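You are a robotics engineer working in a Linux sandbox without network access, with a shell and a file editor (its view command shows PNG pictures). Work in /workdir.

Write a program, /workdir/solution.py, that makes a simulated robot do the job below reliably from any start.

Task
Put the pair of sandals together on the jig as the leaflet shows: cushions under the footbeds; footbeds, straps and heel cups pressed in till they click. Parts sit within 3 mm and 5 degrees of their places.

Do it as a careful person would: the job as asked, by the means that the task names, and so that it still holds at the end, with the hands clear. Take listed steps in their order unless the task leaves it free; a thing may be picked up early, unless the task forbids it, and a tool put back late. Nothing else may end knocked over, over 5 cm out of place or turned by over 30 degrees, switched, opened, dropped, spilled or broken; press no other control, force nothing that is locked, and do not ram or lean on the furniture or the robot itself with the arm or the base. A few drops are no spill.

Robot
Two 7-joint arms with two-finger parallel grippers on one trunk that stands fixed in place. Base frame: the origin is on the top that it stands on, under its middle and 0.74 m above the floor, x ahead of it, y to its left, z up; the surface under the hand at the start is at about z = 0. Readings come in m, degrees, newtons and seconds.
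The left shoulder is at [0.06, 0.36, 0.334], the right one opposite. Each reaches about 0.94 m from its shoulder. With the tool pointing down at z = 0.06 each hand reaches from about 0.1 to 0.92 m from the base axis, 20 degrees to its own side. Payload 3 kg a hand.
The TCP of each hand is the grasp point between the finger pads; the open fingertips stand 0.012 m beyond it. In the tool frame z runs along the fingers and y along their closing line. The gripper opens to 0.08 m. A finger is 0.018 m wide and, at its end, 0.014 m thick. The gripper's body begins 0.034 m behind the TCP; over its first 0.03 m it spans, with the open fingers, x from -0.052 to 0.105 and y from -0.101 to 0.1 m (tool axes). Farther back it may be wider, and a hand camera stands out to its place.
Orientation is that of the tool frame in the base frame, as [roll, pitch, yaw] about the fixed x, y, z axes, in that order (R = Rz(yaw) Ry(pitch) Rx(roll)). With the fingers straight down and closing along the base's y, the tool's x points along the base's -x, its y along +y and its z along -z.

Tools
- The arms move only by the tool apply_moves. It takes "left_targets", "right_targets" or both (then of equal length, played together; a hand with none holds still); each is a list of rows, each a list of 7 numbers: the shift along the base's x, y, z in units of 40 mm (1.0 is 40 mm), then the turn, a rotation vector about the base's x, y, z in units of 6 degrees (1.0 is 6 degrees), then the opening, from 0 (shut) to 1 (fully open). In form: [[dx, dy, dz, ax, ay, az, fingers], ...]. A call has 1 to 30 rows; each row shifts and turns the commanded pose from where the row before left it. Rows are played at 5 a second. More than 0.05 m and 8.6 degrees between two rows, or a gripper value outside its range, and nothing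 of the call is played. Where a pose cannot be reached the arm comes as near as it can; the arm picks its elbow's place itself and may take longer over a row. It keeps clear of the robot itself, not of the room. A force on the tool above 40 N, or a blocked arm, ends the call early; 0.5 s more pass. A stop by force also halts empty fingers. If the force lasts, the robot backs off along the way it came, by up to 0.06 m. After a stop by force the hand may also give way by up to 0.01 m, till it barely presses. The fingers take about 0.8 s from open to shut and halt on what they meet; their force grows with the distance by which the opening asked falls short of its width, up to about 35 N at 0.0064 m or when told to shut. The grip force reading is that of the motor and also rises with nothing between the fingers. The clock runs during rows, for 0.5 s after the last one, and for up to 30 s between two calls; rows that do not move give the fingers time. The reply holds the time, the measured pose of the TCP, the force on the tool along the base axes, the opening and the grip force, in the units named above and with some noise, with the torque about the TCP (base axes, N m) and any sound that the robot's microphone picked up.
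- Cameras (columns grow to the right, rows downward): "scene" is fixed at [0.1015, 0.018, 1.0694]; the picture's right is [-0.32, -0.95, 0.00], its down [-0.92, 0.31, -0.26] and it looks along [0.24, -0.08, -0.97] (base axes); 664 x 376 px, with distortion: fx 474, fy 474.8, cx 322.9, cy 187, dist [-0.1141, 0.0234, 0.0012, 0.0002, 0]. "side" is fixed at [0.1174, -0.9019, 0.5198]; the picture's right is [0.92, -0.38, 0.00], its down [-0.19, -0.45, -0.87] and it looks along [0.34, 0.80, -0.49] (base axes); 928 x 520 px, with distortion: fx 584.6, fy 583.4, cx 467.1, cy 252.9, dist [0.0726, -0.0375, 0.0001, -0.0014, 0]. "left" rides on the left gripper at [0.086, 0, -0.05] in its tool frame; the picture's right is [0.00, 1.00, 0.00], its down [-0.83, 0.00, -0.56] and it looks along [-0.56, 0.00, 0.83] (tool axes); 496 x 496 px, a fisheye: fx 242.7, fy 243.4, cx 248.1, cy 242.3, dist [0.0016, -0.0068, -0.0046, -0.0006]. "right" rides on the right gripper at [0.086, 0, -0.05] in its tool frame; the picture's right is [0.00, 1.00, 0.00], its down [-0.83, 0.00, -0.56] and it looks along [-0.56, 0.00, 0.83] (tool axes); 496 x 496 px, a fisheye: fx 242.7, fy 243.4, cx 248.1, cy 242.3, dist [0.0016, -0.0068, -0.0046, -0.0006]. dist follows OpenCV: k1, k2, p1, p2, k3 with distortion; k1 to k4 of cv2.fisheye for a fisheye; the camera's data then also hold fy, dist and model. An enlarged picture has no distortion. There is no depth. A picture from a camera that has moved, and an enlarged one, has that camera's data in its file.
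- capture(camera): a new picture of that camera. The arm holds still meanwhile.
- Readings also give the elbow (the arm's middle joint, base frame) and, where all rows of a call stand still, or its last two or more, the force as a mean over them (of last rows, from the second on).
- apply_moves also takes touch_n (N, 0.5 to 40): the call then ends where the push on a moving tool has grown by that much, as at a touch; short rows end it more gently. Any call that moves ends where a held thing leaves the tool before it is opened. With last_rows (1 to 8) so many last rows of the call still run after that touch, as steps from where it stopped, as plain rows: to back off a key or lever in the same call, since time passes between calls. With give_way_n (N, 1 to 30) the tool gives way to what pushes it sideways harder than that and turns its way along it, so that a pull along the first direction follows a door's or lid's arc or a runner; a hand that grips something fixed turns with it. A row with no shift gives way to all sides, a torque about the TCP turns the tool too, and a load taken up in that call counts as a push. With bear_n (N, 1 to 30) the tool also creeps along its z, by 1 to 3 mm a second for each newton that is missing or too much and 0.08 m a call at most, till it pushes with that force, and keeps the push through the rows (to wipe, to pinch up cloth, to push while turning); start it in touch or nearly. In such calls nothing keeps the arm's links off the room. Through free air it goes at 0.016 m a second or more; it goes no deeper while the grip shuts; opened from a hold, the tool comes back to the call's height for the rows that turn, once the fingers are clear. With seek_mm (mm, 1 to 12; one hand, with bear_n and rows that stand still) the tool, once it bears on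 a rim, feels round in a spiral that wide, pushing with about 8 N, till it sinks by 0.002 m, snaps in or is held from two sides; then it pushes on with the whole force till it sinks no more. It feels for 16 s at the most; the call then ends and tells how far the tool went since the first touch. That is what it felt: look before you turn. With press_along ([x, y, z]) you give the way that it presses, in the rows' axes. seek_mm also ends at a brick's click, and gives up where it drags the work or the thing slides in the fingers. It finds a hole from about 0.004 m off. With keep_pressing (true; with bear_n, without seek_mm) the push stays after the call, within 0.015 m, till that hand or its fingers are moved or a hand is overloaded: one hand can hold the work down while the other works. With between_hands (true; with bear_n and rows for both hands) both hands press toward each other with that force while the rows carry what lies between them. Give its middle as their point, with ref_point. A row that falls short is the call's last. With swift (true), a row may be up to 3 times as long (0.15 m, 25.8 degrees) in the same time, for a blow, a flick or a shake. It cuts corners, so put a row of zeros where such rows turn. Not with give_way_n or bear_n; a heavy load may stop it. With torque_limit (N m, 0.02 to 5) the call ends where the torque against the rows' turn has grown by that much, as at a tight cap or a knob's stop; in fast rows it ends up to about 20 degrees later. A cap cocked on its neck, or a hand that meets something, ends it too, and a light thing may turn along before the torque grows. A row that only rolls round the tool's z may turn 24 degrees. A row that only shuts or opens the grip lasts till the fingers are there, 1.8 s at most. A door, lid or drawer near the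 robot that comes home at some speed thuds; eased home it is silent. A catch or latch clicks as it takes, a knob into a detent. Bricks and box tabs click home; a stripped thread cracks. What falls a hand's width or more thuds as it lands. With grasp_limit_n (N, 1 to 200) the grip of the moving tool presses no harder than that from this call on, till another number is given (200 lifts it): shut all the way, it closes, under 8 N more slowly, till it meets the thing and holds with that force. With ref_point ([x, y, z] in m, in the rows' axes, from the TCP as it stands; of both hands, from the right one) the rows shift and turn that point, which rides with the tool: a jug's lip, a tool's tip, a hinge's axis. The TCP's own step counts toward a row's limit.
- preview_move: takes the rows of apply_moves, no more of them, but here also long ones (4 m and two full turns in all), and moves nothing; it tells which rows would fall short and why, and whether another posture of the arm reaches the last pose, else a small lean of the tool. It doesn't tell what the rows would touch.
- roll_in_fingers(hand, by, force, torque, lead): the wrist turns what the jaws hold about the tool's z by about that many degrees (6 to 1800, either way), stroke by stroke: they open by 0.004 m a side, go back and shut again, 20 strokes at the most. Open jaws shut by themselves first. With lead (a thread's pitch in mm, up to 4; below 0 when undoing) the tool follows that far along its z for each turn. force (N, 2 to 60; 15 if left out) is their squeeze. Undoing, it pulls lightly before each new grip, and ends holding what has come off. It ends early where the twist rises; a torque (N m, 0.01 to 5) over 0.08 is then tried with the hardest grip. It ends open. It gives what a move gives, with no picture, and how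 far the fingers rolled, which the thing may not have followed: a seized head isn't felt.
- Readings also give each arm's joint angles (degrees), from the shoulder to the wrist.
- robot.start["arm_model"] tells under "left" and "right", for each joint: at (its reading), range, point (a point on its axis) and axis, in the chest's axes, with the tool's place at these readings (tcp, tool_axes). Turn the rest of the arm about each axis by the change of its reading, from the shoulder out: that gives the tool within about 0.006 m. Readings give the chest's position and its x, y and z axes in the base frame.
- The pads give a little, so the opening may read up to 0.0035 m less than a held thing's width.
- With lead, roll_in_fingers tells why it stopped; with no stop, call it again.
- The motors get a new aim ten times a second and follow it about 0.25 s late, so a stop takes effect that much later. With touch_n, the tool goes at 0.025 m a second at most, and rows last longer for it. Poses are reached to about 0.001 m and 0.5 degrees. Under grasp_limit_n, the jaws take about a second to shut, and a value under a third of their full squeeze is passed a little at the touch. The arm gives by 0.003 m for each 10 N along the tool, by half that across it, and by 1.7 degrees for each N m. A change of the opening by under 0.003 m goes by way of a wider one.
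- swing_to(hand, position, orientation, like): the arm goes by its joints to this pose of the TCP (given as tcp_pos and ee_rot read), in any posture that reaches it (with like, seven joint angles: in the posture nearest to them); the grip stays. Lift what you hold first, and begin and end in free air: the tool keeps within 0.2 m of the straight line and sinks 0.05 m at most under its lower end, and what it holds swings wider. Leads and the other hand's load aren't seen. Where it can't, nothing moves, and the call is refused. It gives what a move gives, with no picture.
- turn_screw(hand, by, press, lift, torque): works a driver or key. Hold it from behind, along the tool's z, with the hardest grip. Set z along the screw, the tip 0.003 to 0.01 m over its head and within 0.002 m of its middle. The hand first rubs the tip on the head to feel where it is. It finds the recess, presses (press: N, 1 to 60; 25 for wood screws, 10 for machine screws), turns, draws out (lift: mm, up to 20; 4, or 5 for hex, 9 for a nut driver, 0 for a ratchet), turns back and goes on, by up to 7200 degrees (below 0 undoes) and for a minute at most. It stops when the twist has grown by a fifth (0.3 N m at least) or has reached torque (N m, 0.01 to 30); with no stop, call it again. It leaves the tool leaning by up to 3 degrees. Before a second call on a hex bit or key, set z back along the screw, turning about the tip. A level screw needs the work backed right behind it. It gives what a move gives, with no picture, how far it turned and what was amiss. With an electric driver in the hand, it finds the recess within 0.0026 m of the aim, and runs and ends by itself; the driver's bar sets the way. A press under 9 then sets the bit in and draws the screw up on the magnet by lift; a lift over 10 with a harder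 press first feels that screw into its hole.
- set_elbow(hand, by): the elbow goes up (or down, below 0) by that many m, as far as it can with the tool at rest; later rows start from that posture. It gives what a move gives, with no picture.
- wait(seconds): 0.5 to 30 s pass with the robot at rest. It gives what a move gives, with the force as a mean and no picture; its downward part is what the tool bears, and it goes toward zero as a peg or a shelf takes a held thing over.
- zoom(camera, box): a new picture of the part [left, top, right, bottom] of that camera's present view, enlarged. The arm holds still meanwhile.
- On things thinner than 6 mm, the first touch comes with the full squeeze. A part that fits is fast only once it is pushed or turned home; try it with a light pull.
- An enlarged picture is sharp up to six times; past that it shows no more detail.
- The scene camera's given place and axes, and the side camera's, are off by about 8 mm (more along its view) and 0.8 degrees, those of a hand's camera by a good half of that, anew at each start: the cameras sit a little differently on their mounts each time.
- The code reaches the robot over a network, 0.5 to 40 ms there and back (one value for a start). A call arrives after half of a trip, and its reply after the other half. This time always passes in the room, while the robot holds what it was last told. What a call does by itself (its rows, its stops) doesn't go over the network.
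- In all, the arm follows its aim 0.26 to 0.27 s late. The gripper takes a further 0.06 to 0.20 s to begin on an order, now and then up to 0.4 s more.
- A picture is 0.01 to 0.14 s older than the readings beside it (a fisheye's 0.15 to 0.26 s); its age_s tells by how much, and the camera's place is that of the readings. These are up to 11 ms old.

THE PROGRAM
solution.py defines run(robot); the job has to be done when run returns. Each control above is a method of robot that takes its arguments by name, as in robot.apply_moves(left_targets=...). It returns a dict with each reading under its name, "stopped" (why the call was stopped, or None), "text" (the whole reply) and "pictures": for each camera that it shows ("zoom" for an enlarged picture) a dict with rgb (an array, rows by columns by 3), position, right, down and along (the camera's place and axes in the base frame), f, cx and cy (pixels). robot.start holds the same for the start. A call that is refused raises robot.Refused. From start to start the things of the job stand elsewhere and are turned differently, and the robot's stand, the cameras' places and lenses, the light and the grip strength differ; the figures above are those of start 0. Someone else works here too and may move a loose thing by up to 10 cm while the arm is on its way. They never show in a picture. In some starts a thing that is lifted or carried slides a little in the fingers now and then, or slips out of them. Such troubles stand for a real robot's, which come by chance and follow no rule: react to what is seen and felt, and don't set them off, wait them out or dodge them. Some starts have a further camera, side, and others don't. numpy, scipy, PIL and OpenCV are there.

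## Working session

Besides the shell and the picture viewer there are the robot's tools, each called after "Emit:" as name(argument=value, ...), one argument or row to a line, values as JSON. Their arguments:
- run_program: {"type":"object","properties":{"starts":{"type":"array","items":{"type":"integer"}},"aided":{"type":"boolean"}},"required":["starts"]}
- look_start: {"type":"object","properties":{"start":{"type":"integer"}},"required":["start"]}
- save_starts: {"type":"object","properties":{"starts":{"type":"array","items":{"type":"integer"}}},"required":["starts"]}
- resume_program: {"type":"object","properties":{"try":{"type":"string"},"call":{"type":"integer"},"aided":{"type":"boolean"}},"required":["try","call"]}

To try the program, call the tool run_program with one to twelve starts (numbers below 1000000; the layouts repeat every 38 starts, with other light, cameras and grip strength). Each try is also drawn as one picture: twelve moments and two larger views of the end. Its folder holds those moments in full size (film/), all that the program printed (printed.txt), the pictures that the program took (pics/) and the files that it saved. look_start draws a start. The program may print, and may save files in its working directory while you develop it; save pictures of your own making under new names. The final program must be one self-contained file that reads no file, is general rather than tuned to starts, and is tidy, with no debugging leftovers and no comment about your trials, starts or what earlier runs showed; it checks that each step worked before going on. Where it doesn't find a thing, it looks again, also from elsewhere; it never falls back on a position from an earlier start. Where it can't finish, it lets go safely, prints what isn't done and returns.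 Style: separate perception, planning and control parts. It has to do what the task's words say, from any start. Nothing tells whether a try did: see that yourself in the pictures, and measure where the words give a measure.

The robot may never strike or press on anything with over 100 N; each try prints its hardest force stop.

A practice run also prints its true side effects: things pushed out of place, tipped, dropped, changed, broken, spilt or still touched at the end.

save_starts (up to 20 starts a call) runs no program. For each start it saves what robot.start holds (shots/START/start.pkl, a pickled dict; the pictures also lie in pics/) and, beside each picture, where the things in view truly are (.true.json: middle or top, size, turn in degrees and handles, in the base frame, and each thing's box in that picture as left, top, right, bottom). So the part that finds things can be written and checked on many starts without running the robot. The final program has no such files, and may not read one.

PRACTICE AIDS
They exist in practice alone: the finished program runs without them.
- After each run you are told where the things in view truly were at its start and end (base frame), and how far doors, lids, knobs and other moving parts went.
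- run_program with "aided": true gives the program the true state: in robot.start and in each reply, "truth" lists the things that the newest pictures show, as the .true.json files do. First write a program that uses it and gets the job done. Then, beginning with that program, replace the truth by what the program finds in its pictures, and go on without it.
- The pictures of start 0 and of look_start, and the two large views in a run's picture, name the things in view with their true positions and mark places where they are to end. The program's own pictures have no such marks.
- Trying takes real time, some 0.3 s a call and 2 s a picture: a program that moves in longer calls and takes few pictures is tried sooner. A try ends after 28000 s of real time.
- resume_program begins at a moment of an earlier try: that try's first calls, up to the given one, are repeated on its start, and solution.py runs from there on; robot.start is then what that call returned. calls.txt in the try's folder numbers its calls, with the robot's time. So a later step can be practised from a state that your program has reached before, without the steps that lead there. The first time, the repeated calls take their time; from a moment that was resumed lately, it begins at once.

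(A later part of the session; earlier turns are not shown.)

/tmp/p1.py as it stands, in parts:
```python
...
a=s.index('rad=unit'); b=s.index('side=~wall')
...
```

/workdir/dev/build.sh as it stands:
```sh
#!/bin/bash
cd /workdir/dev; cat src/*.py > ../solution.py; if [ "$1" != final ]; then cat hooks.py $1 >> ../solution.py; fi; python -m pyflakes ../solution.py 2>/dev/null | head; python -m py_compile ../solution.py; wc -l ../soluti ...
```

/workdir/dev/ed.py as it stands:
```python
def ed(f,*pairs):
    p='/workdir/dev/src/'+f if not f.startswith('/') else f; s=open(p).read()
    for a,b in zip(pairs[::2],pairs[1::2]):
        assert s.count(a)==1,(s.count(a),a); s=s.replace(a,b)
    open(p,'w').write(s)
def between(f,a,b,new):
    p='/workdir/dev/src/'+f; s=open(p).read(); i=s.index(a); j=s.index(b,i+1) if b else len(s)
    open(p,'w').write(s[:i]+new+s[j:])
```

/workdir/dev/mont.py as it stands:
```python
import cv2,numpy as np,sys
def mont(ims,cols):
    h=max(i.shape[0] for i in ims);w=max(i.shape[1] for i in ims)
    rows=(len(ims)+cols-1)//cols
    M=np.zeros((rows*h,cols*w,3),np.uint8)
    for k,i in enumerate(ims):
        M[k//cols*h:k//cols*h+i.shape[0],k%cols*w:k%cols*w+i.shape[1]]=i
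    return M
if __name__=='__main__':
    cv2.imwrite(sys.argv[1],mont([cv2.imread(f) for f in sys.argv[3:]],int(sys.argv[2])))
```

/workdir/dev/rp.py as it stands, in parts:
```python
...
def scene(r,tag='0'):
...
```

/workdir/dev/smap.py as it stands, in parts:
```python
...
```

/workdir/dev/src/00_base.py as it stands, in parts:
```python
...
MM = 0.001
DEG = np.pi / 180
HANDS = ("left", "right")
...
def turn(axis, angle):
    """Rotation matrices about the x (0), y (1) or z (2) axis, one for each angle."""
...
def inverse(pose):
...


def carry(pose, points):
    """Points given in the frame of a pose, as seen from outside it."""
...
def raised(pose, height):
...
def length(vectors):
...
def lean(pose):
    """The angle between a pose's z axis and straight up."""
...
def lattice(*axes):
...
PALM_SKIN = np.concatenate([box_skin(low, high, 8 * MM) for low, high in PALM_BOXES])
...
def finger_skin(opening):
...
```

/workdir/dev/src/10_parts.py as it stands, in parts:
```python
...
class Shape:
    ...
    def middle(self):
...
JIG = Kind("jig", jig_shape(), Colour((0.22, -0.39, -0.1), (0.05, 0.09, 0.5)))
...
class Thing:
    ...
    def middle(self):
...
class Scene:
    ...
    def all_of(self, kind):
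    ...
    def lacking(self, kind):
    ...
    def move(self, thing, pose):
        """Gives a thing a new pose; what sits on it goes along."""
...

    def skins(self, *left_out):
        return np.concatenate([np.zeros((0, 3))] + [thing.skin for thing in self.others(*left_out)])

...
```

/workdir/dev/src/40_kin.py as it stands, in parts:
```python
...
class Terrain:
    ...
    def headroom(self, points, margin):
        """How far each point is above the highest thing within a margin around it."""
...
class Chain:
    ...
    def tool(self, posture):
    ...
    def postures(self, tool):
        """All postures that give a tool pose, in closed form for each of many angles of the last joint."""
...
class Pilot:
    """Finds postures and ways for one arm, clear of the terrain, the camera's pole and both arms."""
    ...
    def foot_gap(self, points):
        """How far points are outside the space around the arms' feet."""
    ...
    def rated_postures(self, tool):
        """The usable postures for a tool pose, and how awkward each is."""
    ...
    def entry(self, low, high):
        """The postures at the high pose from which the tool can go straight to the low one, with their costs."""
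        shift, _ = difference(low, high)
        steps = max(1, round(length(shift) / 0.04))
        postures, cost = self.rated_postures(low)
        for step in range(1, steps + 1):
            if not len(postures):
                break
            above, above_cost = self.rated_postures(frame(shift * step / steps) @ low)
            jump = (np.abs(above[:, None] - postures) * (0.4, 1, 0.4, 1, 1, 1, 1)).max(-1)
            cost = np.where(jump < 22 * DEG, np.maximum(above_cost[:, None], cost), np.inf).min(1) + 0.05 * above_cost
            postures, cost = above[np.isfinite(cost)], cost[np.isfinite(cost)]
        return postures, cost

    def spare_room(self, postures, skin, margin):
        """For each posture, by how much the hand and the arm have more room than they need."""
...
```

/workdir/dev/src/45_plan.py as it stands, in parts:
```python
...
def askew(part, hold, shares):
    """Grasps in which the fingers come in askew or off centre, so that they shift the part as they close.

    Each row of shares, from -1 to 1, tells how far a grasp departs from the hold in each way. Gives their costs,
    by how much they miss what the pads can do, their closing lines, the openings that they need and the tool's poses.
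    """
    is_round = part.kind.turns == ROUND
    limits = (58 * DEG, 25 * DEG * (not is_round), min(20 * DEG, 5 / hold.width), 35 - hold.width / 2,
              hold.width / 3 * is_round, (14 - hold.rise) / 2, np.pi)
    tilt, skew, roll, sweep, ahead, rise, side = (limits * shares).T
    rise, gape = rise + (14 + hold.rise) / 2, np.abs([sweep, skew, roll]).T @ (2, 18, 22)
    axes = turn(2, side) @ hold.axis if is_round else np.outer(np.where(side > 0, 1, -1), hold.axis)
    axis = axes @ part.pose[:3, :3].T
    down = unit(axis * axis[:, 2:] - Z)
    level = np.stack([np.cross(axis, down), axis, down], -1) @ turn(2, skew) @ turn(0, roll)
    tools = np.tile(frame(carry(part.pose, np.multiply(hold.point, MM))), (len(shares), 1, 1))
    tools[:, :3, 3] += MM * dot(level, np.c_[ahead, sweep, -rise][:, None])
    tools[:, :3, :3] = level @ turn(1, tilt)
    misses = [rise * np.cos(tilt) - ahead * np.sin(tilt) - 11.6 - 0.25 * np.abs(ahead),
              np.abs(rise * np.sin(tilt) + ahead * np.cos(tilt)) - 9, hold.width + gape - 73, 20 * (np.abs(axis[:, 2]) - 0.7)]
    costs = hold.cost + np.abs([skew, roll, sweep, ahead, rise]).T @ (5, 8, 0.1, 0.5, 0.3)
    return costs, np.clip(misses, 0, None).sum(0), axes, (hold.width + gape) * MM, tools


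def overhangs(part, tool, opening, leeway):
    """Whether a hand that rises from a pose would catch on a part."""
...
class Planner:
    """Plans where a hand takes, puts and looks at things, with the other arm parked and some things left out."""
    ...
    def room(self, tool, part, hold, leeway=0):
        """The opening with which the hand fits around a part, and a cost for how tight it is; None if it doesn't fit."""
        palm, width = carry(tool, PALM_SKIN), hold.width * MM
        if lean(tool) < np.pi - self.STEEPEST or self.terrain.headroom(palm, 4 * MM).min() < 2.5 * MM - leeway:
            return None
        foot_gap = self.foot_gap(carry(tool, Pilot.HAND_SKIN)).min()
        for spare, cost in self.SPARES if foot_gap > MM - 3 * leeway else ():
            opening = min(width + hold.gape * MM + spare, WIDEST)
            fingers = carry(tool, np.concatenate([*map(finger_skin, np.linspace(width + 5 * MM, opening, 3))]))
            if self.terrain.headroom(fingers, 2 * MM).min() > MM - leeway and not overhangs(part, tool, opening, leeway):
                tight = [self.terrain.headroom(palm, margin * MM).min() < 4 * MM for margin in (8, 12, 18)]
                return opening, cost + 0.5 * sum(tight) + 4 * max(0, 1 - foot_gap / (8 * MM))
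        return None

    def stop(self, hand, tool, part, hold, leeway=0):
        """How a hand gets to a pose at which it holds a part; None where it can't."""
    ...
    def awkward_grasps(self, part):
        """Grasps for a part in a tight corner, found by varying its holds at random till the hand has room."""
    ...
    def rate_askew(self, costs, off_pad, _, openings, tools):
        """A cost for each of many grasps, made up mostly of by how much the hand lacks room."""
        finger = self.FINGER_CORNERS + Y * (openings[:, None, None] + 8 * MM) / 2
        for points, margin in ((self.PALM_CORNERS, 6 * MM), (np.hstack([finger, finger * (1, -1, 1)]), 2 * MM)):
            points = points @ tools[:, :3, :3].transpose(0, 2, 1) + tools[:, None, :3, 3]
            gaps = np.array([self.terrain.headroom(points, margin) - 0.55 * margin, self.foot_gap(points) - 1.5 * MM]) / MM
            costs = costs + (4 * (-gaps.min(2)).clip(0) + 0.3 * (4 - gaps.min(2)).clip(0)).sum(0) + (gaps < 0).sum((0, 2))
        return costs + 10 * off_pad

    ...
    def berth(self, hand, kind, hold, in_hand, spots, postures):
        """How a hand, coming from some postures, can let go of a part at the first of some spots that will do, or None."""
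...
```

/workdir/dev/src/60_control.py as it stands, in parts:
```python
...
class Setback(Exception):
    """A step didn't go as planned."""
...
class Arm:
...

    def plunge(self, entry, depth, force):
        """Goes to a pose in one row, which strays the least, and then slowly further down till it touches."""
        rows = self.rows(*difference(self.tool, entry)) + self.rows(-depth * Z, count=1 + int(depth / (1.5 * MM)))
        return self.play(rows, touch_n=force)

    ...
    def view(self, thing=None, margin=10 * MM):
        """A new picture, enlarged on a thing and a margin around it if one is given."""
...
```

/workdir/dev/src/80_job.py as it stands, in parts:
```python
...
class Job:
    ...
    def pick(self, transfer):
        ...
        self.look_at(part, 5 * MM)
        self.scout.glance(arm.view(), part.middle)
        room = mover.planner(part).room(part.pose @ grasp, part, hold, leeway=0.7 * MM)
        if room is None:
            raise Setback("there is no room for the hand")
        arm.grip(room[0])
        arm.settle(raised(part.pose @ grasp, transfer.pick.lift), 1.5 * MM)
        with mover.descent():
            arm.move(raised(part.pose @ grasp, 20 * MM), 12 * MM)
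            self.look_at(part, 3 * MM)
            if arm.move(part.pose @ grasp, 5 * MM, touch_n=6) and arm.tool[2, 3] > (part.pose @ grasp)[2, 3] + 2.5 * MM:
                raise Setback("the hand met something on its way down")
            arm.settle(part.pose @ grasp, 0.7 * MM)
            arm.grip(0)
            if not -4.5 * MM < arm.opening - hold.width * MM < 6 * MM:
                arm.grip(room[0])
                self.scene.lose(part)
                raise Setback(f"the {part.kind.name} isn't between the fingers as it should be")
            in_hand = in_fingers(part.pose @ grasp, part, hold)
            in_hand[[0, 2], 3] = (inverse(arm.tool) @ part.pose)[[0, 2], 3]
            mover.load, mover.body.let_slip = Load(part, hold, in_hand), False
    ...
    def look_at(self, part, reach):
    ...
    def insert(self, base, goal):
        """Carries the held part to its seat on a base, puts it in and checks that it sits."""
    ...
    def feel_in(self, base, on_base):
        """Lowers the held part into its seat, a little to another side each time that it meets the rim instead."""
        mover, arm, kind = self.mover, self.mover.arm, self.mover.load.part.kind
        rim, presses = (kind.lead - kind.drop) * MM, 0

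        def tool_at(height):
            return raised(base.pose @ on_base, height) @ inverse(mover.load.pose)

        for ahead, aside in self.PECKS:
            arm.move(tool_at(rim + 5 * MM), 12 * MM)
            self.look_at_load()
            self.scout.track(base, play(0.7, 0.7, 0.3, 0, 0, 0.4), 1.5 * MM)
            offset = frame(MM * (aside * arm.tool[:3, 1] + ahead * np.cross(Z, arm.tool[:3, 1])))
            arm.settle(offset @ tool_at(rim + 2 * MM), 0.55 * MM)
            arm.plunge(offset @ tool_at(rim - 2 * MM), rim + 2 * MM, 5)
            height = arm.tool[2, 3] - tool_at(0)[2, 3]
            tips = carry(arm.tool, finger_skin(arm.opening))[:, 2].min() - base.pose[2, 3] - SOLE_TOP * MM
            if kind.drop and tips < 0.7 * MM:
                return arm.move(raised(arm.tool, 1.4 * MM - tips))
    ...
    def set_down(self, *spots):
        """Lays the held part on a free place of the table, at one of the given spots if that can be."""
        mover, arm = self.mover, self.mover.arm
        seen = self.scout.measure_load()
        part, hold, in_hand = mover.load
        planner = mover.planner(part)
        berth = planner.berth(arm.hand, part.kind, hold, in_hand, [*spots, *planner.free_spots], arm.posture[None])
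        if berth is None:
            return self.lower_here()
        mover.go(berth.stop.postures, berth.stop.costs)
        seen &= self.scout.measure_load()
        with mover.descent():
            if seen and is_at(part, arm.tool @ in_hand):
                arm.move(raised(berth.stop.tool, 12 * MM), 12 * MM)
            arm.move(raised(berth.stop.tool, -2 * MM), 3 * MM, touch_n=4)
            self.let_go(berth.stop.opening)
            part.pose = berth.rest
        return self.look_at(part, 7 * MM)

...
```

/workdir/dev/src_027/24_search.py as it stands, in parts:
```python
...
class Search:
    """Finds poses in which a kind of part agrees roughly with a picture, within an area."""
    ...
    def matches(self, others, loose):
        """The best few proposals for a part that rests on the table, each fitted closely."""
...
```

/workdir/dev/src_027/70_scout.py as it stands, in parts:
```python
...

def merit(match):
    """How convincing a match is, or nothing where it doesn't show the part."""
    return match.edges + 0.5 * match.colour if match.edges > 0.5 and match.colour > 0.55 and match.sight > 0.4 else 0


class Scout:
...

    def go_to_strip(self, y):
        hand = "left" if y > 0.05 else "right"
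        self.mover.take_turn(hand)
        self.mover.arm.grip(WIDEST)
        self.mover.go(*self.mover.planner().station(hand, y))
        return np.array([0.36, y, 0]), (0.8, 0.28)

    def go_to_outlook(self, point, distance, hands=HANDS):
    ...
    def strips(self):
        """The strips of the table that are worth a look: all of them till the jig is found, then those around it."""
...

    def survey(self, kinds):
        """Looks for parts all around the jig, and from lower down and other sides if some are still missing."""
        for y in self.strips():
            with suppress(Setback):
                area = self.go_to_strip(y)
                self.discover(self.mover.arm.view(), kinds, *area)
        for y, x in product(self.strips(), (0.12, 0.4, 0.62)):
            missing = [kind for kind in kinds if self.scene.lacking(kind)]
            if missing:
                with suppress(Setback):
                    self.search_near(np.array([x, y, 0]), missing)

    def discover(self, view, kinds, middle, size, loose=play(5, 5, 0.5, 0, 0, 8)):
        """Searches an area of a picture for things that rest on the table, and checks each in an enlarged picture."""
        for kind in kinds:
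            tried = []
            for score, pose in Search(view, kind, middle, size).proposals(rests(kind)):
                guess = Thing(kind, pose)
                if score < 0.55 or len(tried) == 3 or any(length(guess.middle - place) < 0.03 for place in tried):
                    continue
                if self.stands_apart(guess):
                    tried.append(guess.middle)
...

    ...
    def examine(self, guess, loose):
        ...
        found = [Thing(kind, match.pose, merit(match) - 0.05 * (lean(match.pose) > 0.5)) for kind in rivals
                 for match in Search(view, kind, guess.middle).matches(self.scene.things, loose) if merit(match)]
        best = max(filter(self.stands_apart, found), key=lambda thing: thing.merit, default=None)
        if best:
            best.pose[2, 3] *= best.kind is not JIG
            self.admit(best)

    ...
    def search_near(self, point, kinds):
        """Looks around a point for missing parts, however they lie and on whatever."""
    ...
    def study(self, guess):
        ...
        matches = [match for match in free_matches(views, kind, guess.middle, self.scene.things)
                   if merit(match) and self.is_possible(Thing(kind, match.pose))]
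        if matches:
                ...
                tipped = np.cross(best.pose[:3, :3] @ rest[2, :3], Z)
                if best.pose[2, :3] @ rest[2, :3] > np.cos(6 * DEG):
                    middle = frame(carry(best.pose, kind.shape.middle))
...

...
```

View /workdir/pics/m1.png

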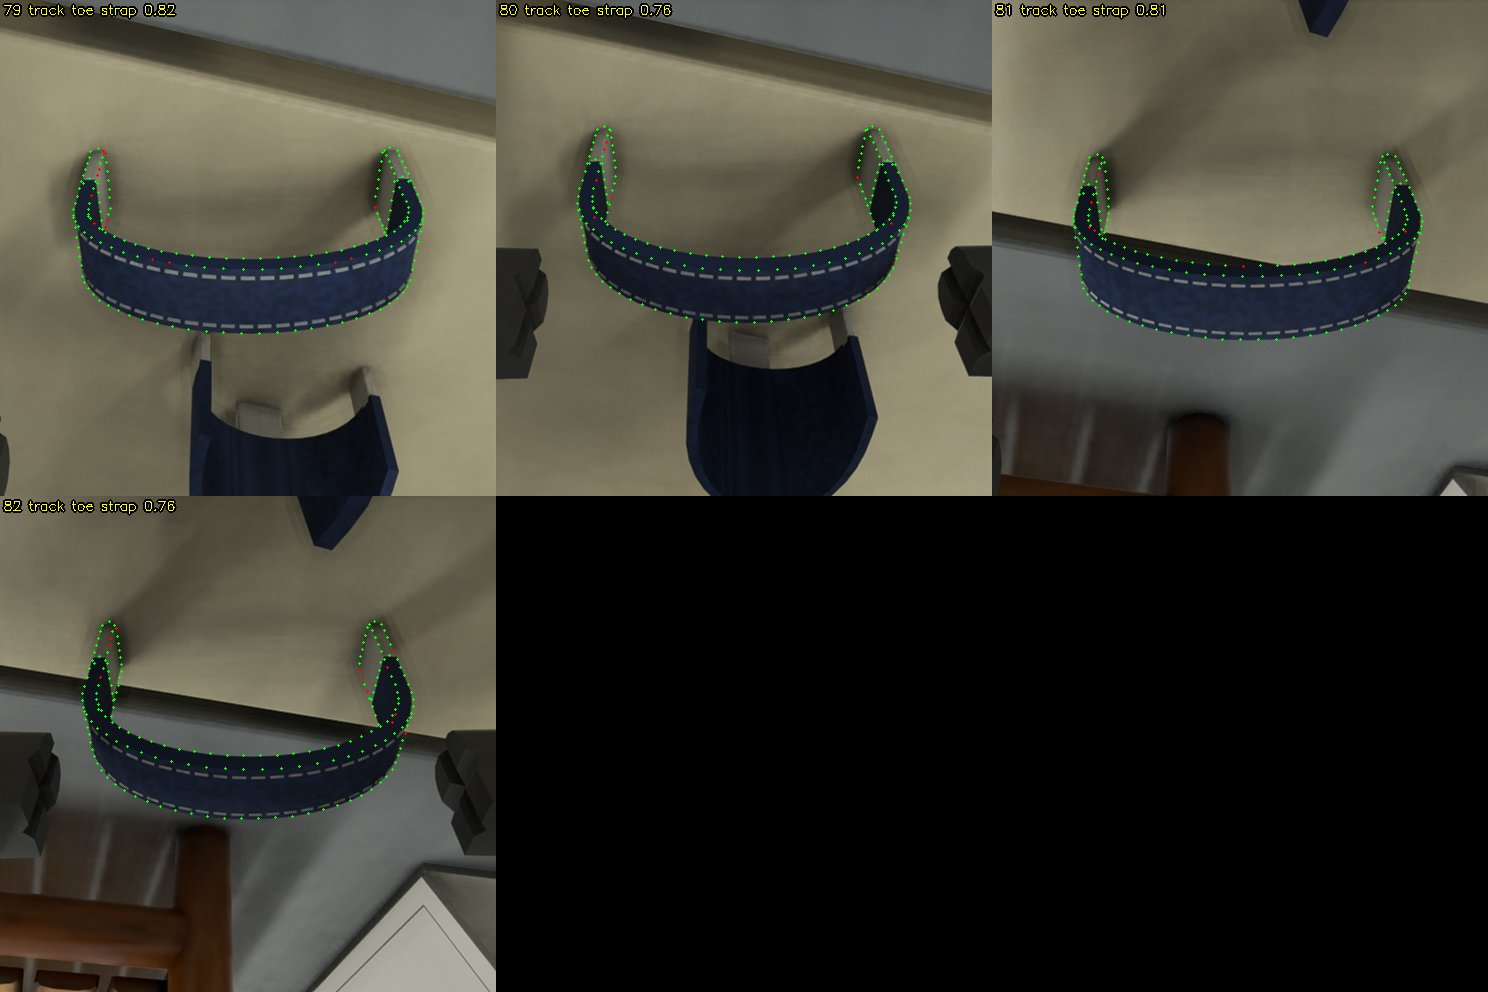

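```bash
cd /workdir/dev; cp -r src src_031; python - <<'E'
from ed import *
ed('45_plan.py','''    misses = [rise * np.cos(tilt) - ahead * np.sin(tilt) - 11.6 - 0.25 * np.abs(ahead),
              np.abs(rise * np.sin(tilt) + ahead * np.cos(tilt)) - 9, hold.width + gape - 73, 20 * (np.abs(axis[:, 2]) - 0.7)]
    costs = hold.cost + np.abs([skew, roll, sweep, ahead, rise]).T @ (5, 8, 0.1, 0.5, 0.3)
''','''    upper_pad = rise - sweep * np.sin(roll) + hold.width / 2 * np.abs(np.sin(roll))
    off_tip = upper_pad * np.cos(tilt) - ahead * np.sin(tilt) - 12.4
    off_flank = np.abs(upper_pad * np.sin(tilt) + ahead * np.cos(tilt)) - 9
    misses = [off_tip, off_flank, hold.width + gape - 73, 20 * (np.abs(axis[:, 2]) - 0.7)]
    costs = hold.cost + np.abs([skew, roll, sweep, ahead, rise, (off_tip + 2).clip(0)]).T @ (5, 8, 0.1, 0.5, 0.3, 1)
''','''            if self.terrain.headroom(fingers, 2 * MM).min() > MM - leeway and not overhangs(part, tool, opening, leeway):
''','''            clear = self.terrain.headroom(fingers, 2 * MM).min() > (0.4 if hold.gape else 1) * MM - leeway
            if clear and not overhangs(part, tool, opening, leeway):
''','''        for points, margin in ((self.PALM_CORNERS, 6 * MM), (np.hstack([finger, finger * (1, -1, 1)]), 2 * MM)):
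''','''        for points, beside, above in ((self.PALM_CORNERS, 8, 3.3), (np.hstack([finger, finger * (1, -1, 1)]), 2, 0.5)):
''','''            gaps = np.array([self.terrain.headroom(points, margin) - 0.55 * margin, self.foot_gap(points) - 1.5 * MM]) / MM
''','''            gaps = np.array([self.terrain.headroom(points, beside * MM) / MM - above, self.foot_gap(points) / MM - 1.5])
''')
ed('40_kin.py','''            postures, cost = above[np.isfinite(cost)], cost[np.isfinite(cost)]
        return postures, cost
''','''            postures, cost = above[np.isfinite(cost)], cost[np.isfinite(cost)]
        free = self.spare_room(postures, self.HAND_SKIN, 0.006).min(1) > 0 if len(postures) else []
        return postures[free], cost[free]
''')
ed('70_scout.py','''        return np.array([0.36, y, 0]), (0.8, 0.28)
''','''        return np.array([0.36, y, 0]), (0.8, width)
''','def go_to_strip(self, y):','def go_to_strip(self, y, width=0.28):',
'''def merit(match):
    """How convincing a match is, or nothing where it doesn't show the part."""
    return match.edges + 0.5 * match.colour if match.edges > 0.5 and match.colour > 0.55 and match.sight > 0.4 else 0
''','''def merit(match, edges=0.5):
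    """How convincing a match is, or nothing where it doesn't show the part."""
    return match.edges + 0.5 * match.colour if match.edges > edges and match.colour > 0.55 and match.sight > 0.4 else 0
''','if merit(match) and self.is_possible','if merit(match, 0.6) and self.is_possible','np.cos(6 * DEG)','np.cos(13 * DEG)',
'''                 for match in Search(view, kind, guess.middle).matches(self.scene.things, loose) if merit(match)]
''','''                 for match in Search(view, kind, guess.middle).matches(self.scene.things, loose)
                 if merit(match, 0.62 if self.scene.is_cluttered(guess) else 0.5)]
''')
between('70_scout.py','    def survey','    def discover','''    def survey(self, kinds):
        """Looks for parts from above and then, while some are missing, from aslant and from lower down."""
        def missing():
            return [kind for kind in kinds if self.scene.lacking(kind)]

        for width, y in product((0.28, 0.76), self.strips()):
            if wanted := kinds if width < 0.3 else missing():
                with suppress(Setback):
                    area = self.go_to_strip(y, width)
                    self.discover(self.mover.arm.view(), wanted, *area)
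        points = lattice((0.12, 0.4, 0.62), self.strips(), [0])
        for point in points[np.argsort(np.abs(points[:, 1] - self.scene.all_of(JIG)[0].middle[1]))]:
            if missing():
                with suppress(Setback):
                    self.search_near(point, missing())

''')
ed('10_parts.py','''    def skins(self, *left_out):''','''    def is_cluttered(self, thing):
        """Whether the table is known and hardly any of it is bare around a thing."""
        ring = thing.middle * (1, 1, 0) + turn(2, np.arange(0, 360, 15) * DEG) @ X * (thing.kind.shape.radius + 0.02)
        return len(self.bare) > 0 and (cKDTree(self.bare).query(ring)[0] < 8 * MM).mean() < 0.3

    def skins(self, *left_out):''')
ed('80_job.py','''            arm.move(raised(part.pose @ grasp, 20 * MM), 12 * MM)
            self.look_at(part, 3 * MM)
            if arm.move(part.pose @ grasp, 5 * MM, touch_n=6) and arm.tool[2, 3] > (part.pose @ grasp)[2, 3] + 2.5 * MM:
                raise Setback("the hand met something on its way down")
''','''            arm.sink(raised(part.pose @ grasp, 20 * MM))
            self.look_at(part, 3 * MM)
            arm.sink(part.pose @ grasp)
''','''            arm.move(tool_at(rim + 5 * MM), 12 * MM)
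''','''            arm.sink(tool_at(rim + 5 * MM))
''','''                arm.move(raised(berth.stop.tool, 12 * MM), 12 * MM)
''','''                arm.sink(raised(berth.stop.tool, 12 * MM))
''')
ed('60_control.py','''    def plunge(self''','''    def sink(self, target):
        """Goes straight to a pose; where that is further down, slowly and only till the hand meets something."""
        if target[2, 3] > self.tool[2, 3]:
            self.move(target, 12 * MM)
        elif self.move(target, 5 * MM, touch_n=6) and self.tool[2, 3] > target[2, 3] + 2.5 * MM:
            raise Setback("the hand met something on its way down")

    def plunge(self''')
E
sed -n '/def set_down/,/def lower_here/p' src/80_job.py; (timeout 550 python t_plan.py 031_start8 031_start15 031_start17 031_start21 > /tmp/p1 2>&1 &  timeout 550 python t_plan.py 031_start25 031_start29 031_start30 > /tmp/p2 2>&1; wait; cat /tmp/p1 /tmp/p2)
```

```text
    def set_down(self, *spots):
        """Lays the held part on a free place of the table, at one of the given spots if that can be."""
        mover, arm = self.mover, self.mover.arm
        seen = self.scout.measure_load()
        part, hold, in_hand = mover.load
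        planner = mover.planner(part)
        berth = planner.berth(arm.hand, part.kind, hold, in_hand, [*spots, *planner.free_spots], arm.posture[None])
        if berth is None:
            return self.lower_here()
        mover.go(berth.stop.postures, berth.stop.costs)
        seen &= self.scout.measure_load()
        with mover.descent():
            if seen and is_at(part, arm.tool @ in_hand):
                arm.sink(raised(berth.stop.tool, 12 * MM))
            arm.move(raised(berth.stop.tool, -2 * MM), 3 * MM, touch_n=4)
            self.let_go(berth.stop.opening)
            part.pose = berth.rest
        return self.look_at(part, 7 * MM)

    def lower_here(self):
031_start8 r:1 l:1 [toe strap l/14:4>0.18,-0.19 L0/0 T14]l/32:7 r:2 [l~41/32:20>0.54,0.45 L0/0 T32]l:1 l:3 r:1 l:1 l/14:3 r:3 r:3 r:2 r:3 l:4 l:2 l1:5 21
031_start15 r:1 l:1 r/14:3 l:2 [l~39/33:21>0.18,-0.19 L0/0 T33]l:2 r:1 r:2 l/14:3 l:1 r/14:4 l:1 r:2 r:3 l:3 l:3 r:3 11
031_start17 r:1 l:1 r:2 r/23:4 l:2 [r~2/54:23>0.16,0.21 L0/0 T54]r/14:3 r1:3 l:1 l:1 r:1 l:2 r2:6 l:1 r:4 r:5 r:2 15
031_start21 l:1 r/14:3 l:1 r:2 [r~42/28:22>0.16,0.13 L0/0 T28]r/28:5 r:2 l1:4 r/14:4 r/14:10 r/40:6 l:2 r/14:4 l:2 r3/23:10 l:3 r:10 31
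031_start25 l:1 r/40:6 l:1 r/32:10 NONE[heel cushion [ 0.033 -0.468]] r/14:4 l:2 r/28:5 [r6/23:12>0.32,0.04 L0/0 T23]l:1 r2/40:11 l/23:7 r/23:5 l:3 l:5 l1:6 [r:2>0.31,0.03 L0/0 T0]l:5 50
031_start29 l:1 l:1 r:1 l:1 l/14:4 l:3 r:1 l:2 l:3 r:1 [l2~20/24:14>0.24,0.20 L0/0 T21]r:1 r/14:5 l:3 l:3 l:2 r:2 27
031_start30 r:1 l:3 [r~10/21:10>0.22,0.18 L0/0 T21]r:1 l:3 [l~17/32:24>0.22,0.18 L0/0 T32]r:2 l/23:5 r:2 l:3 l:3 r:2 l:3 l:3 r:2 l:3 l:3 r:3 22
```

```bash
cd /workdir/dev; python smap.py 031_start29 031_start27
```

```text
(no output)
```

View /workdir/pics/m1.png

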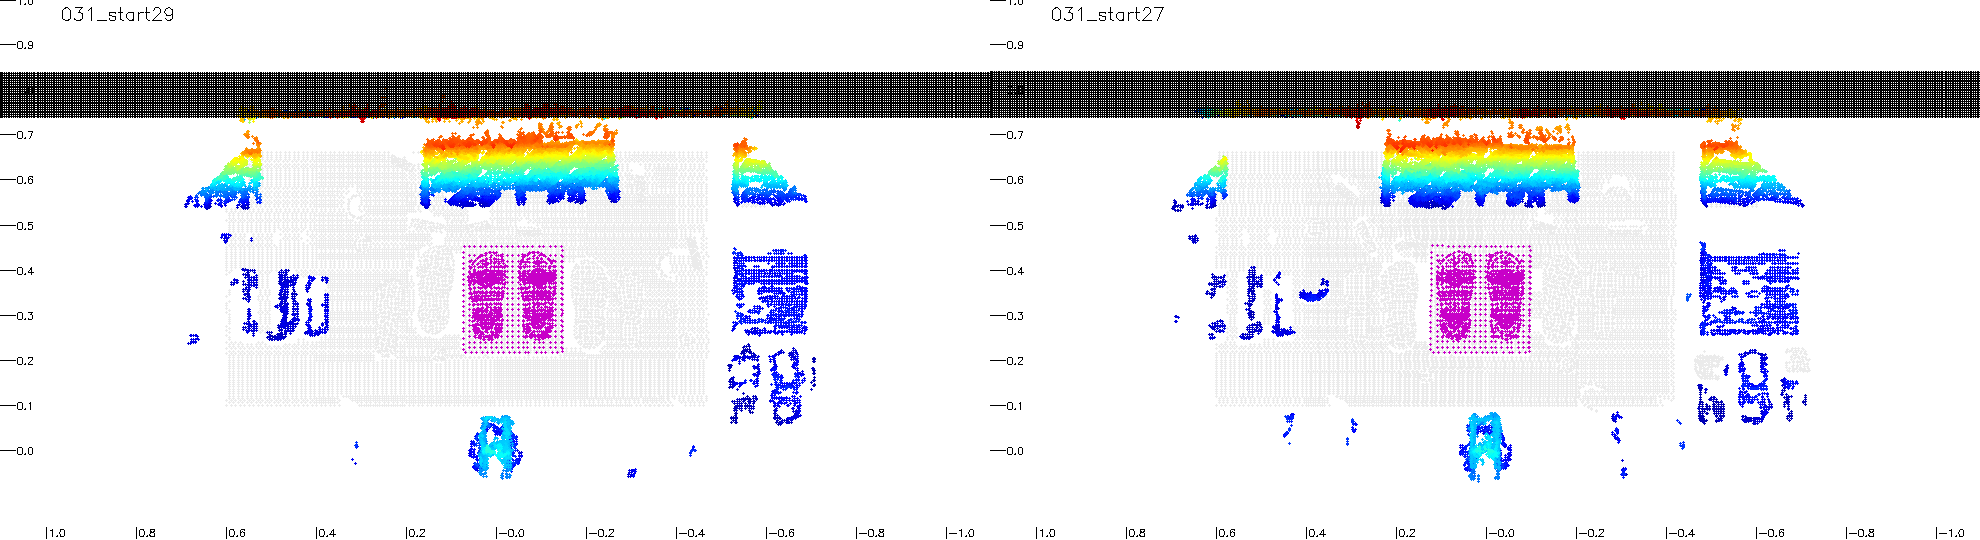

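```bash
cd /workdir/dev; cat > /tmp/a.py <<'E'
import sys; sys.path.insert(0,'/workdir/dev')
from rp import *
import glob
print(sorted(glob.glob('/workdir/runs/031_start25/scene_t*')))
ch,sc=scene('031_start25')
part=[t for t in sc.things if length(t.middle-(.033,-.468,0))<.03][0]
P=Planner(ch,sc,part); G=P.awkward_grasps(part); print(len(G))
for c,h,(t,) in G[:12]:
    print(round(c,1),carry(inverse(t),part.middle)/MM,round(180-lean(t)/DEG),[len(P.pilots[x].rated_postures(t)[0]) for x in HANDS],[len(P.pilots[x].rated_postures(raised(t,.05))[0]) for x in HANDS],[P.stop(x,t,part,h) is not None for x in HANDS])
E
timeout 300 python /tmp/a.py; grep -n " pick \|SETB" ../runs/031_start25/dev.txt | head -9;  python smap.py 031_start25
```

```text
['/workdir/runs/031_start25/scene_t1000.pkl', '/workdir/runs/031_start25/scene_t1032.pkl', '/workdir/runs/031_start25/scene_t1068.pkl', '/workdir/runs/031_start25/scene_t1106.pkl', '/workdir/runs/031_start25/scene_t294.pkl', '/workdir/runs/031_start25/scene_t346.pkl', '/workdir/runs/031_start25/scene_t381.pkl', '/workdir/runs/031_start25/scene_t419.pkl', '/workdir/runs/031_start25/scene_t473.pkl', '/workdir/runs/031_start25/scene_t518.pkl', '/workdir/runs/031_start25/scene_t558.pkl', '/workdir/runs/031_start25/scene_t595.pkl', '/workdir/runs/031_start25/scene_t619.pkl', '/workdir/runs/031_start25/scene_t648.pkl', '/workdir/runs/031_start25/scene_t688.pkl', '/workdir/runs/031_start25/scene_t726.pkl', '/workdir/runs/031_start25/scene_t761.pkl', '/workdir/runs/031_start25/scene_t797.pkl', '/workdir/runs/031_start25/scene_t834.pkl', '/workdir/runs/031_start25/scene_t865.pkl', '/workdir/runs/031_start25/scene_t896.pkl', '/workdir/runs/031_start25/scene_t930.pkl', '/workdir/runs/031_start25/scene_t963.pkl']
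0
80:  294.4 pick left left sole at [ 0.28 -0.06  0.01] lean 0 hold [-22.   1.  12.] w61 tilt 0 cost 1.2 lift 0.059
113:  346.6 pick right right sole at [ 0.24 -0.42  0.01] lean 0 hold [-22.  -1.  12.] w61 tilt 40 cost 6.1 lift 0.050
142:  381.6 pick left heel cushion at [0.53 0.12 0.01] lean 0 hold [0. 0. 6.] w28 tilt 0 cost 1.3 lift 0.050
175:  419.0 pick right ball cushion at [ 0.03 -0.1   0.  ] lean 0 hold [0. 0. 6.] w36 tilt 32 cost 10.3 lift 0.050
218:  473.3 pick right toe strap at [ 0.09 -0.53  0.02] lean 0 hold [ 0  0 41] w16 tilt 40 cost 10.3 lift 0.050
240:  518.3 pick right heel cushion at [ 0.03 -0.47  0.  ] lean 0 hold [0. 0. 6.] w28 tilt 54 cost 22.8 lift 0.082
265:  558.2 pick left heel cushion at [0.44 0.14 0.  ] lean 0 hold [0. 0. 6.] w28 tilt 0 cost 3.1 lift 0.050
279:  585.5 SETBACK in insert : there is no way to a pose [ 24.   7.   5. 149.  -2.  24. -59.]
289:  595.7 pick left heel cushion at [0.44 0.14 0.  ] lean 0 hold [0. 0. 6.] w28 tilt 0 cost 4.1 lift 0.050
```

View /workdir/runs/031_start25/film/00_0s.png

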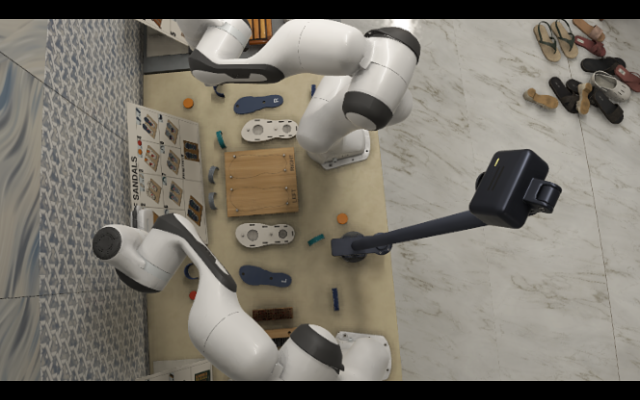

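```bash
cd /workdir/dev; sed -i "s/scene('031_start25')/scene('031_start25','t518')/; /^print(sorted/d" /tmp/a.py; cat >> /tmp/a.py <<'E'
c,h,(t,)=G[0]
q,_=P.pilots['right'].rated_postures(raised(t,.08)); print(P.pilots['right'].spare_room(q,Pilot.HAND_SKIN,.006)[:4])
E
timeout 300 python /tmp/a.py; sed -n 270,280p ../runs/031_start25/dev.txt | cut -c1-200
```

```text
2
13.2 [  0.109 -15.338  13.447] 32 [0, 32] [0, 0] [False, False]
14.4 [-0.162 -9.183 13.923] 32 [0, 28] [0, 0] [False, False]
[]
  570.2     apply 3x [  0.   -0.3 -30.2] f42  [0.4396, 0.1399, 0.0363] F [0.0, 0.3, -0.4] op 0.0422   
  571.2   #57 track heel cushion e0.92 c0.85 s1.00 d [-0.1 -0.4 -0.1  0.   0.   0. ] TRUE-err [ 0.5 -0.8 -1. ] yaw -0.0 tilt 0.0/0 
  572.9     apply 5x [ -0.1  -0.9 -20.8] f42 {'touch_n': 6} [0.4403, 0.1379, 0.0145] F [0.5, -0.1, 0.1] op 0.0422   
  573.8     apply 1x [-0.8  1.3  1. ] f42  [0.4391, 0.1393, 0.0153] F [0.0, -0.2, 0.2] op 0.0422   
  574.7     apply 1x [0. 0. 0.] f0  [0.4391, 0.1393, 0.0151] F [0.0, -0.8, -0.6] op 0.0262   
  576.0     apply 3x [ 0.   0.  50.7] f0  [0.4393, 0.1405, 0.0669] F [0.2, 0.5, 0.4] op 0.0262   
  577.0   #58 measure_load heel cushion e0.95 c0.57 s0.79 d [0.3 0.2 0.2 0.5 0.1 0. ] TRUE-err [ 0.4 -0.5 -0.4] yaw -0.0 tilt 0.4/0 
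  577.0 insert 
  585.5     apply 3x [ 4.3 -2.5 50. ] f0 {'touch_n': 5} [0.443, 0.139, 0.1151] F [-0.9, 0.4, 0.5] op 0.0262   
  585.5 SETBACK in insert : there is no way to a pose [ 24.   7.   5. 149.  -2.  24. -59.]
  585.5 set_down 
```

```bash
cd /workdir/dev; cat > /tmp/a.py <<'E'
import sys; sys.path.insert(0,'/workdir/dev')
from rp import *
ch,sc=scene('031_start25','t518')
part=[t for t in sc.things if length(t.middle-(.033,-.468,0))<.03][0]
P=Planner(ch,sc,part); random=np.random.default_rng(0)
print(P.foot_gap(part.middle), sc.obstacles[length(sc.obstacles-part.middle)<.08].round(3)[::4])
hold=part.kind.holds[0]
shares, least = random.uniform(-1, 1, (600, 7)), np.inf
for spread in np.geomspace(0.5, 0.02, 100):
    trials = np.clip(shares + random.normal(0, spread, shares.shape) * (random.random(shares.shape) < 0.5), -1, 1)
    rating = P.rate_askew(*askew(part, hold, trials))
    shares, least = np.where((rating < least)[:, None], trials, shares), np.minimum(rating, least)
A=askew(part,hold,shares)
for i in [i for i in np.argsort(least) if shares[i,0]>0][:12]:
    c,o,ax,op,t=[a[i] for a in A]
    print(round(least[i],1),round(c,1),round(o,2),shares[i].round(2),'palm',round(P.terrain.headroom(carry(t,PALM_SKIN),4*MM).min()/MM,1),'foot',round(P.foot_gap(carry(t,Pilot.HAND_SKIN)).min()/MM,1),'fing',round(P.terrain.headroom(carry(t,finger_skin(op+.007)),2*MM).min()/MM,1),overhangs(part,t,op+.007,0))
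E
timeout 300 python /tmp/a.py
```

```text
0.018499018852347796 [[ 0.07  -0.423  0.055]
 [ 0.073 -0.429  0.05 ]
 [-0.005 -0.429  0.055]
 [ 0.009 -0.436  0.055]
 [ 0.008 -0.431  0.05 ]
 [ 0.012 -0.431  0.05 ]
 [ 0.011 -0.432  0.045]
 [ 0.054 -0.43   0.04 ]
 [ 0.076 -0.431  0.05 ]
 [-0.015 -0.435  0.056]
 [-0.017 -0.432  0.051]
 [-0.013 -0.432  0.051]
 [-0.01  -0.432  0.051]
 [-0.001 -0.431  0.056]
 [ 0.041 -0.435  0.056]]
19.7 7.7 0.0 [ 0.95  0.63 -0.01 -0.02 -0.48  0.96 -0.48] palm 1.8 foot 1.0 fing 5.8 False
20.6 8.9 0.0 [ 0.94  0.52  0.04  0.07 -0.57  0.9  -0.49] palm 2.2 foot 0.1 fing 5.4 False
20.8 8.5 0.0 [ 0.95  0.12  0.02  0.   -0.54  0.98 -0.47] palm 2.2 foot 1.2 fing 5.7 False
20.9 8.9 0.0 [ 0.95 -1.   -0.05  0.16 -0.54  0.98 -0.48] palm 1.8 foot 1.6 fing 5.6 False
21.0 8.9 0.0 [ 0.94  0.11 -0.13  0.   -0.56  0.83 -0.47] palm 1.7 foot 1.5 fing 4.7 False
21.1 9.6 0.0 [ 0.95  0.16  0.   -0.39 -0.57  1.   -0.47] palm 1.8 foot 1.9 fing 5.9 False
21.4 8.6 0.0 [ 0.95  0.11  0.01  0.09 -0.53  1.   -0.48] palm 2.4 foot 0.9 fing 5.8 False
21.6 9.6 0.0 [ 0.95 -0.91 -0.   -0.51 -0.56  0.92 -0.47] palm 1.8 foot 1.5 fing 5.7 False
22.0 10.2 0.06 [ 0.94 -0.8   0.    0.59 -0.59  0.87 -0.49] palm 2.4 foot 0.4 fing 5.5 False
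22.0 8.7 0.0 [ 0.95  0.63 -0.08  0.   -0.57  0.84 -0.47] palm 1.4 foot 2.1 fing 5.1 False
22.2 10.6 0.0 [ 0.95  0.69 -0.    1.   -0.55  0.93 -0.48] palm 1.9 foot 1.6 fing 5.7 False
22.5 7.9 0.0 [ 0.95 -1.    0.03 -0.06 -0.53  0.65 -0.48] palm 1.1 foot 1.1 fing 5.0 False
```

```bash
cd /workdir/dev; python - <<'E'
from ed import *
ed('45_plan.py','''            clear = self.terrain.headroom(fingers, 2 * MM).min() > (0.4 if hold.gape else 1) * MM - leeway
            if clear and not overhangs(part, tool, opening, leeway):
''','''            if self.terrain.headroom(fingers, 2 * MM).min() > MM - leeway and not overhangs(part, tool, opening, leeway):
''','''        palm, width = carry(tool, PALM_SKIN), hold.width * MM
''','''        palm, width, leeway = carry(tool, PALM_SKIN), hold.width * MM, leeway + 0.7 * MM * bool(hold.gape)
''','''((self.PALM_CORNERS, 8, 3.3),''','''((self.PALM_CORNERS, 8, 2.6),''','self.foot_gap(points) / MM - 1.5','self.foot_gap(points) / MM - 1')
E
(timeout 550 python t_plan.py 031_start8 031_start17 > /tmp/p1 2>&1 &  timeout 550 python t_plan.py 031_start25 > /tmp/p2 2>&1; wait; cat /tmp/p1 /tmp/p2); ./build.sh
```

```text
031_start8 r:1 l:1 [toe strap l/14:4>0.18,-0.19 L0/0 T14]l/32:7 r:2 [l~39/32:20>0.54,0.45 L0/0 T32]l:1 l:3 r:1 l:1 l/14:3 r:3 r:3 r:2 r:3 l:4 l:2 l1:5 24
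031_start17 r:1 l:1 r:2 r/23:4 l:2 [r~0/54:21>0.16,0.21 L0/0 T54]r/14:3 r1:3 l:1 l:1 r:1 l:2 r2:6 l:1 r:4 r:5 r:2 23
031_start25 l:1 r/40:6 l:1 r/32:10 [toe strap r2/40:10>0.30,0.00 L0/0 T40][r~0/55:24>0.44,0.14 L0/0 T55]l:3 r/14:4 l:2 r/28:5 [r6/23:13>0.26,-0.60 L0/0 T23]r/14:3 l:2 l/23:7 r/23:5 l:3 l:5 l1:6 [r:2>0.31,0.03 L0/0 T0]l:5 53
2294 ../solution.py
```

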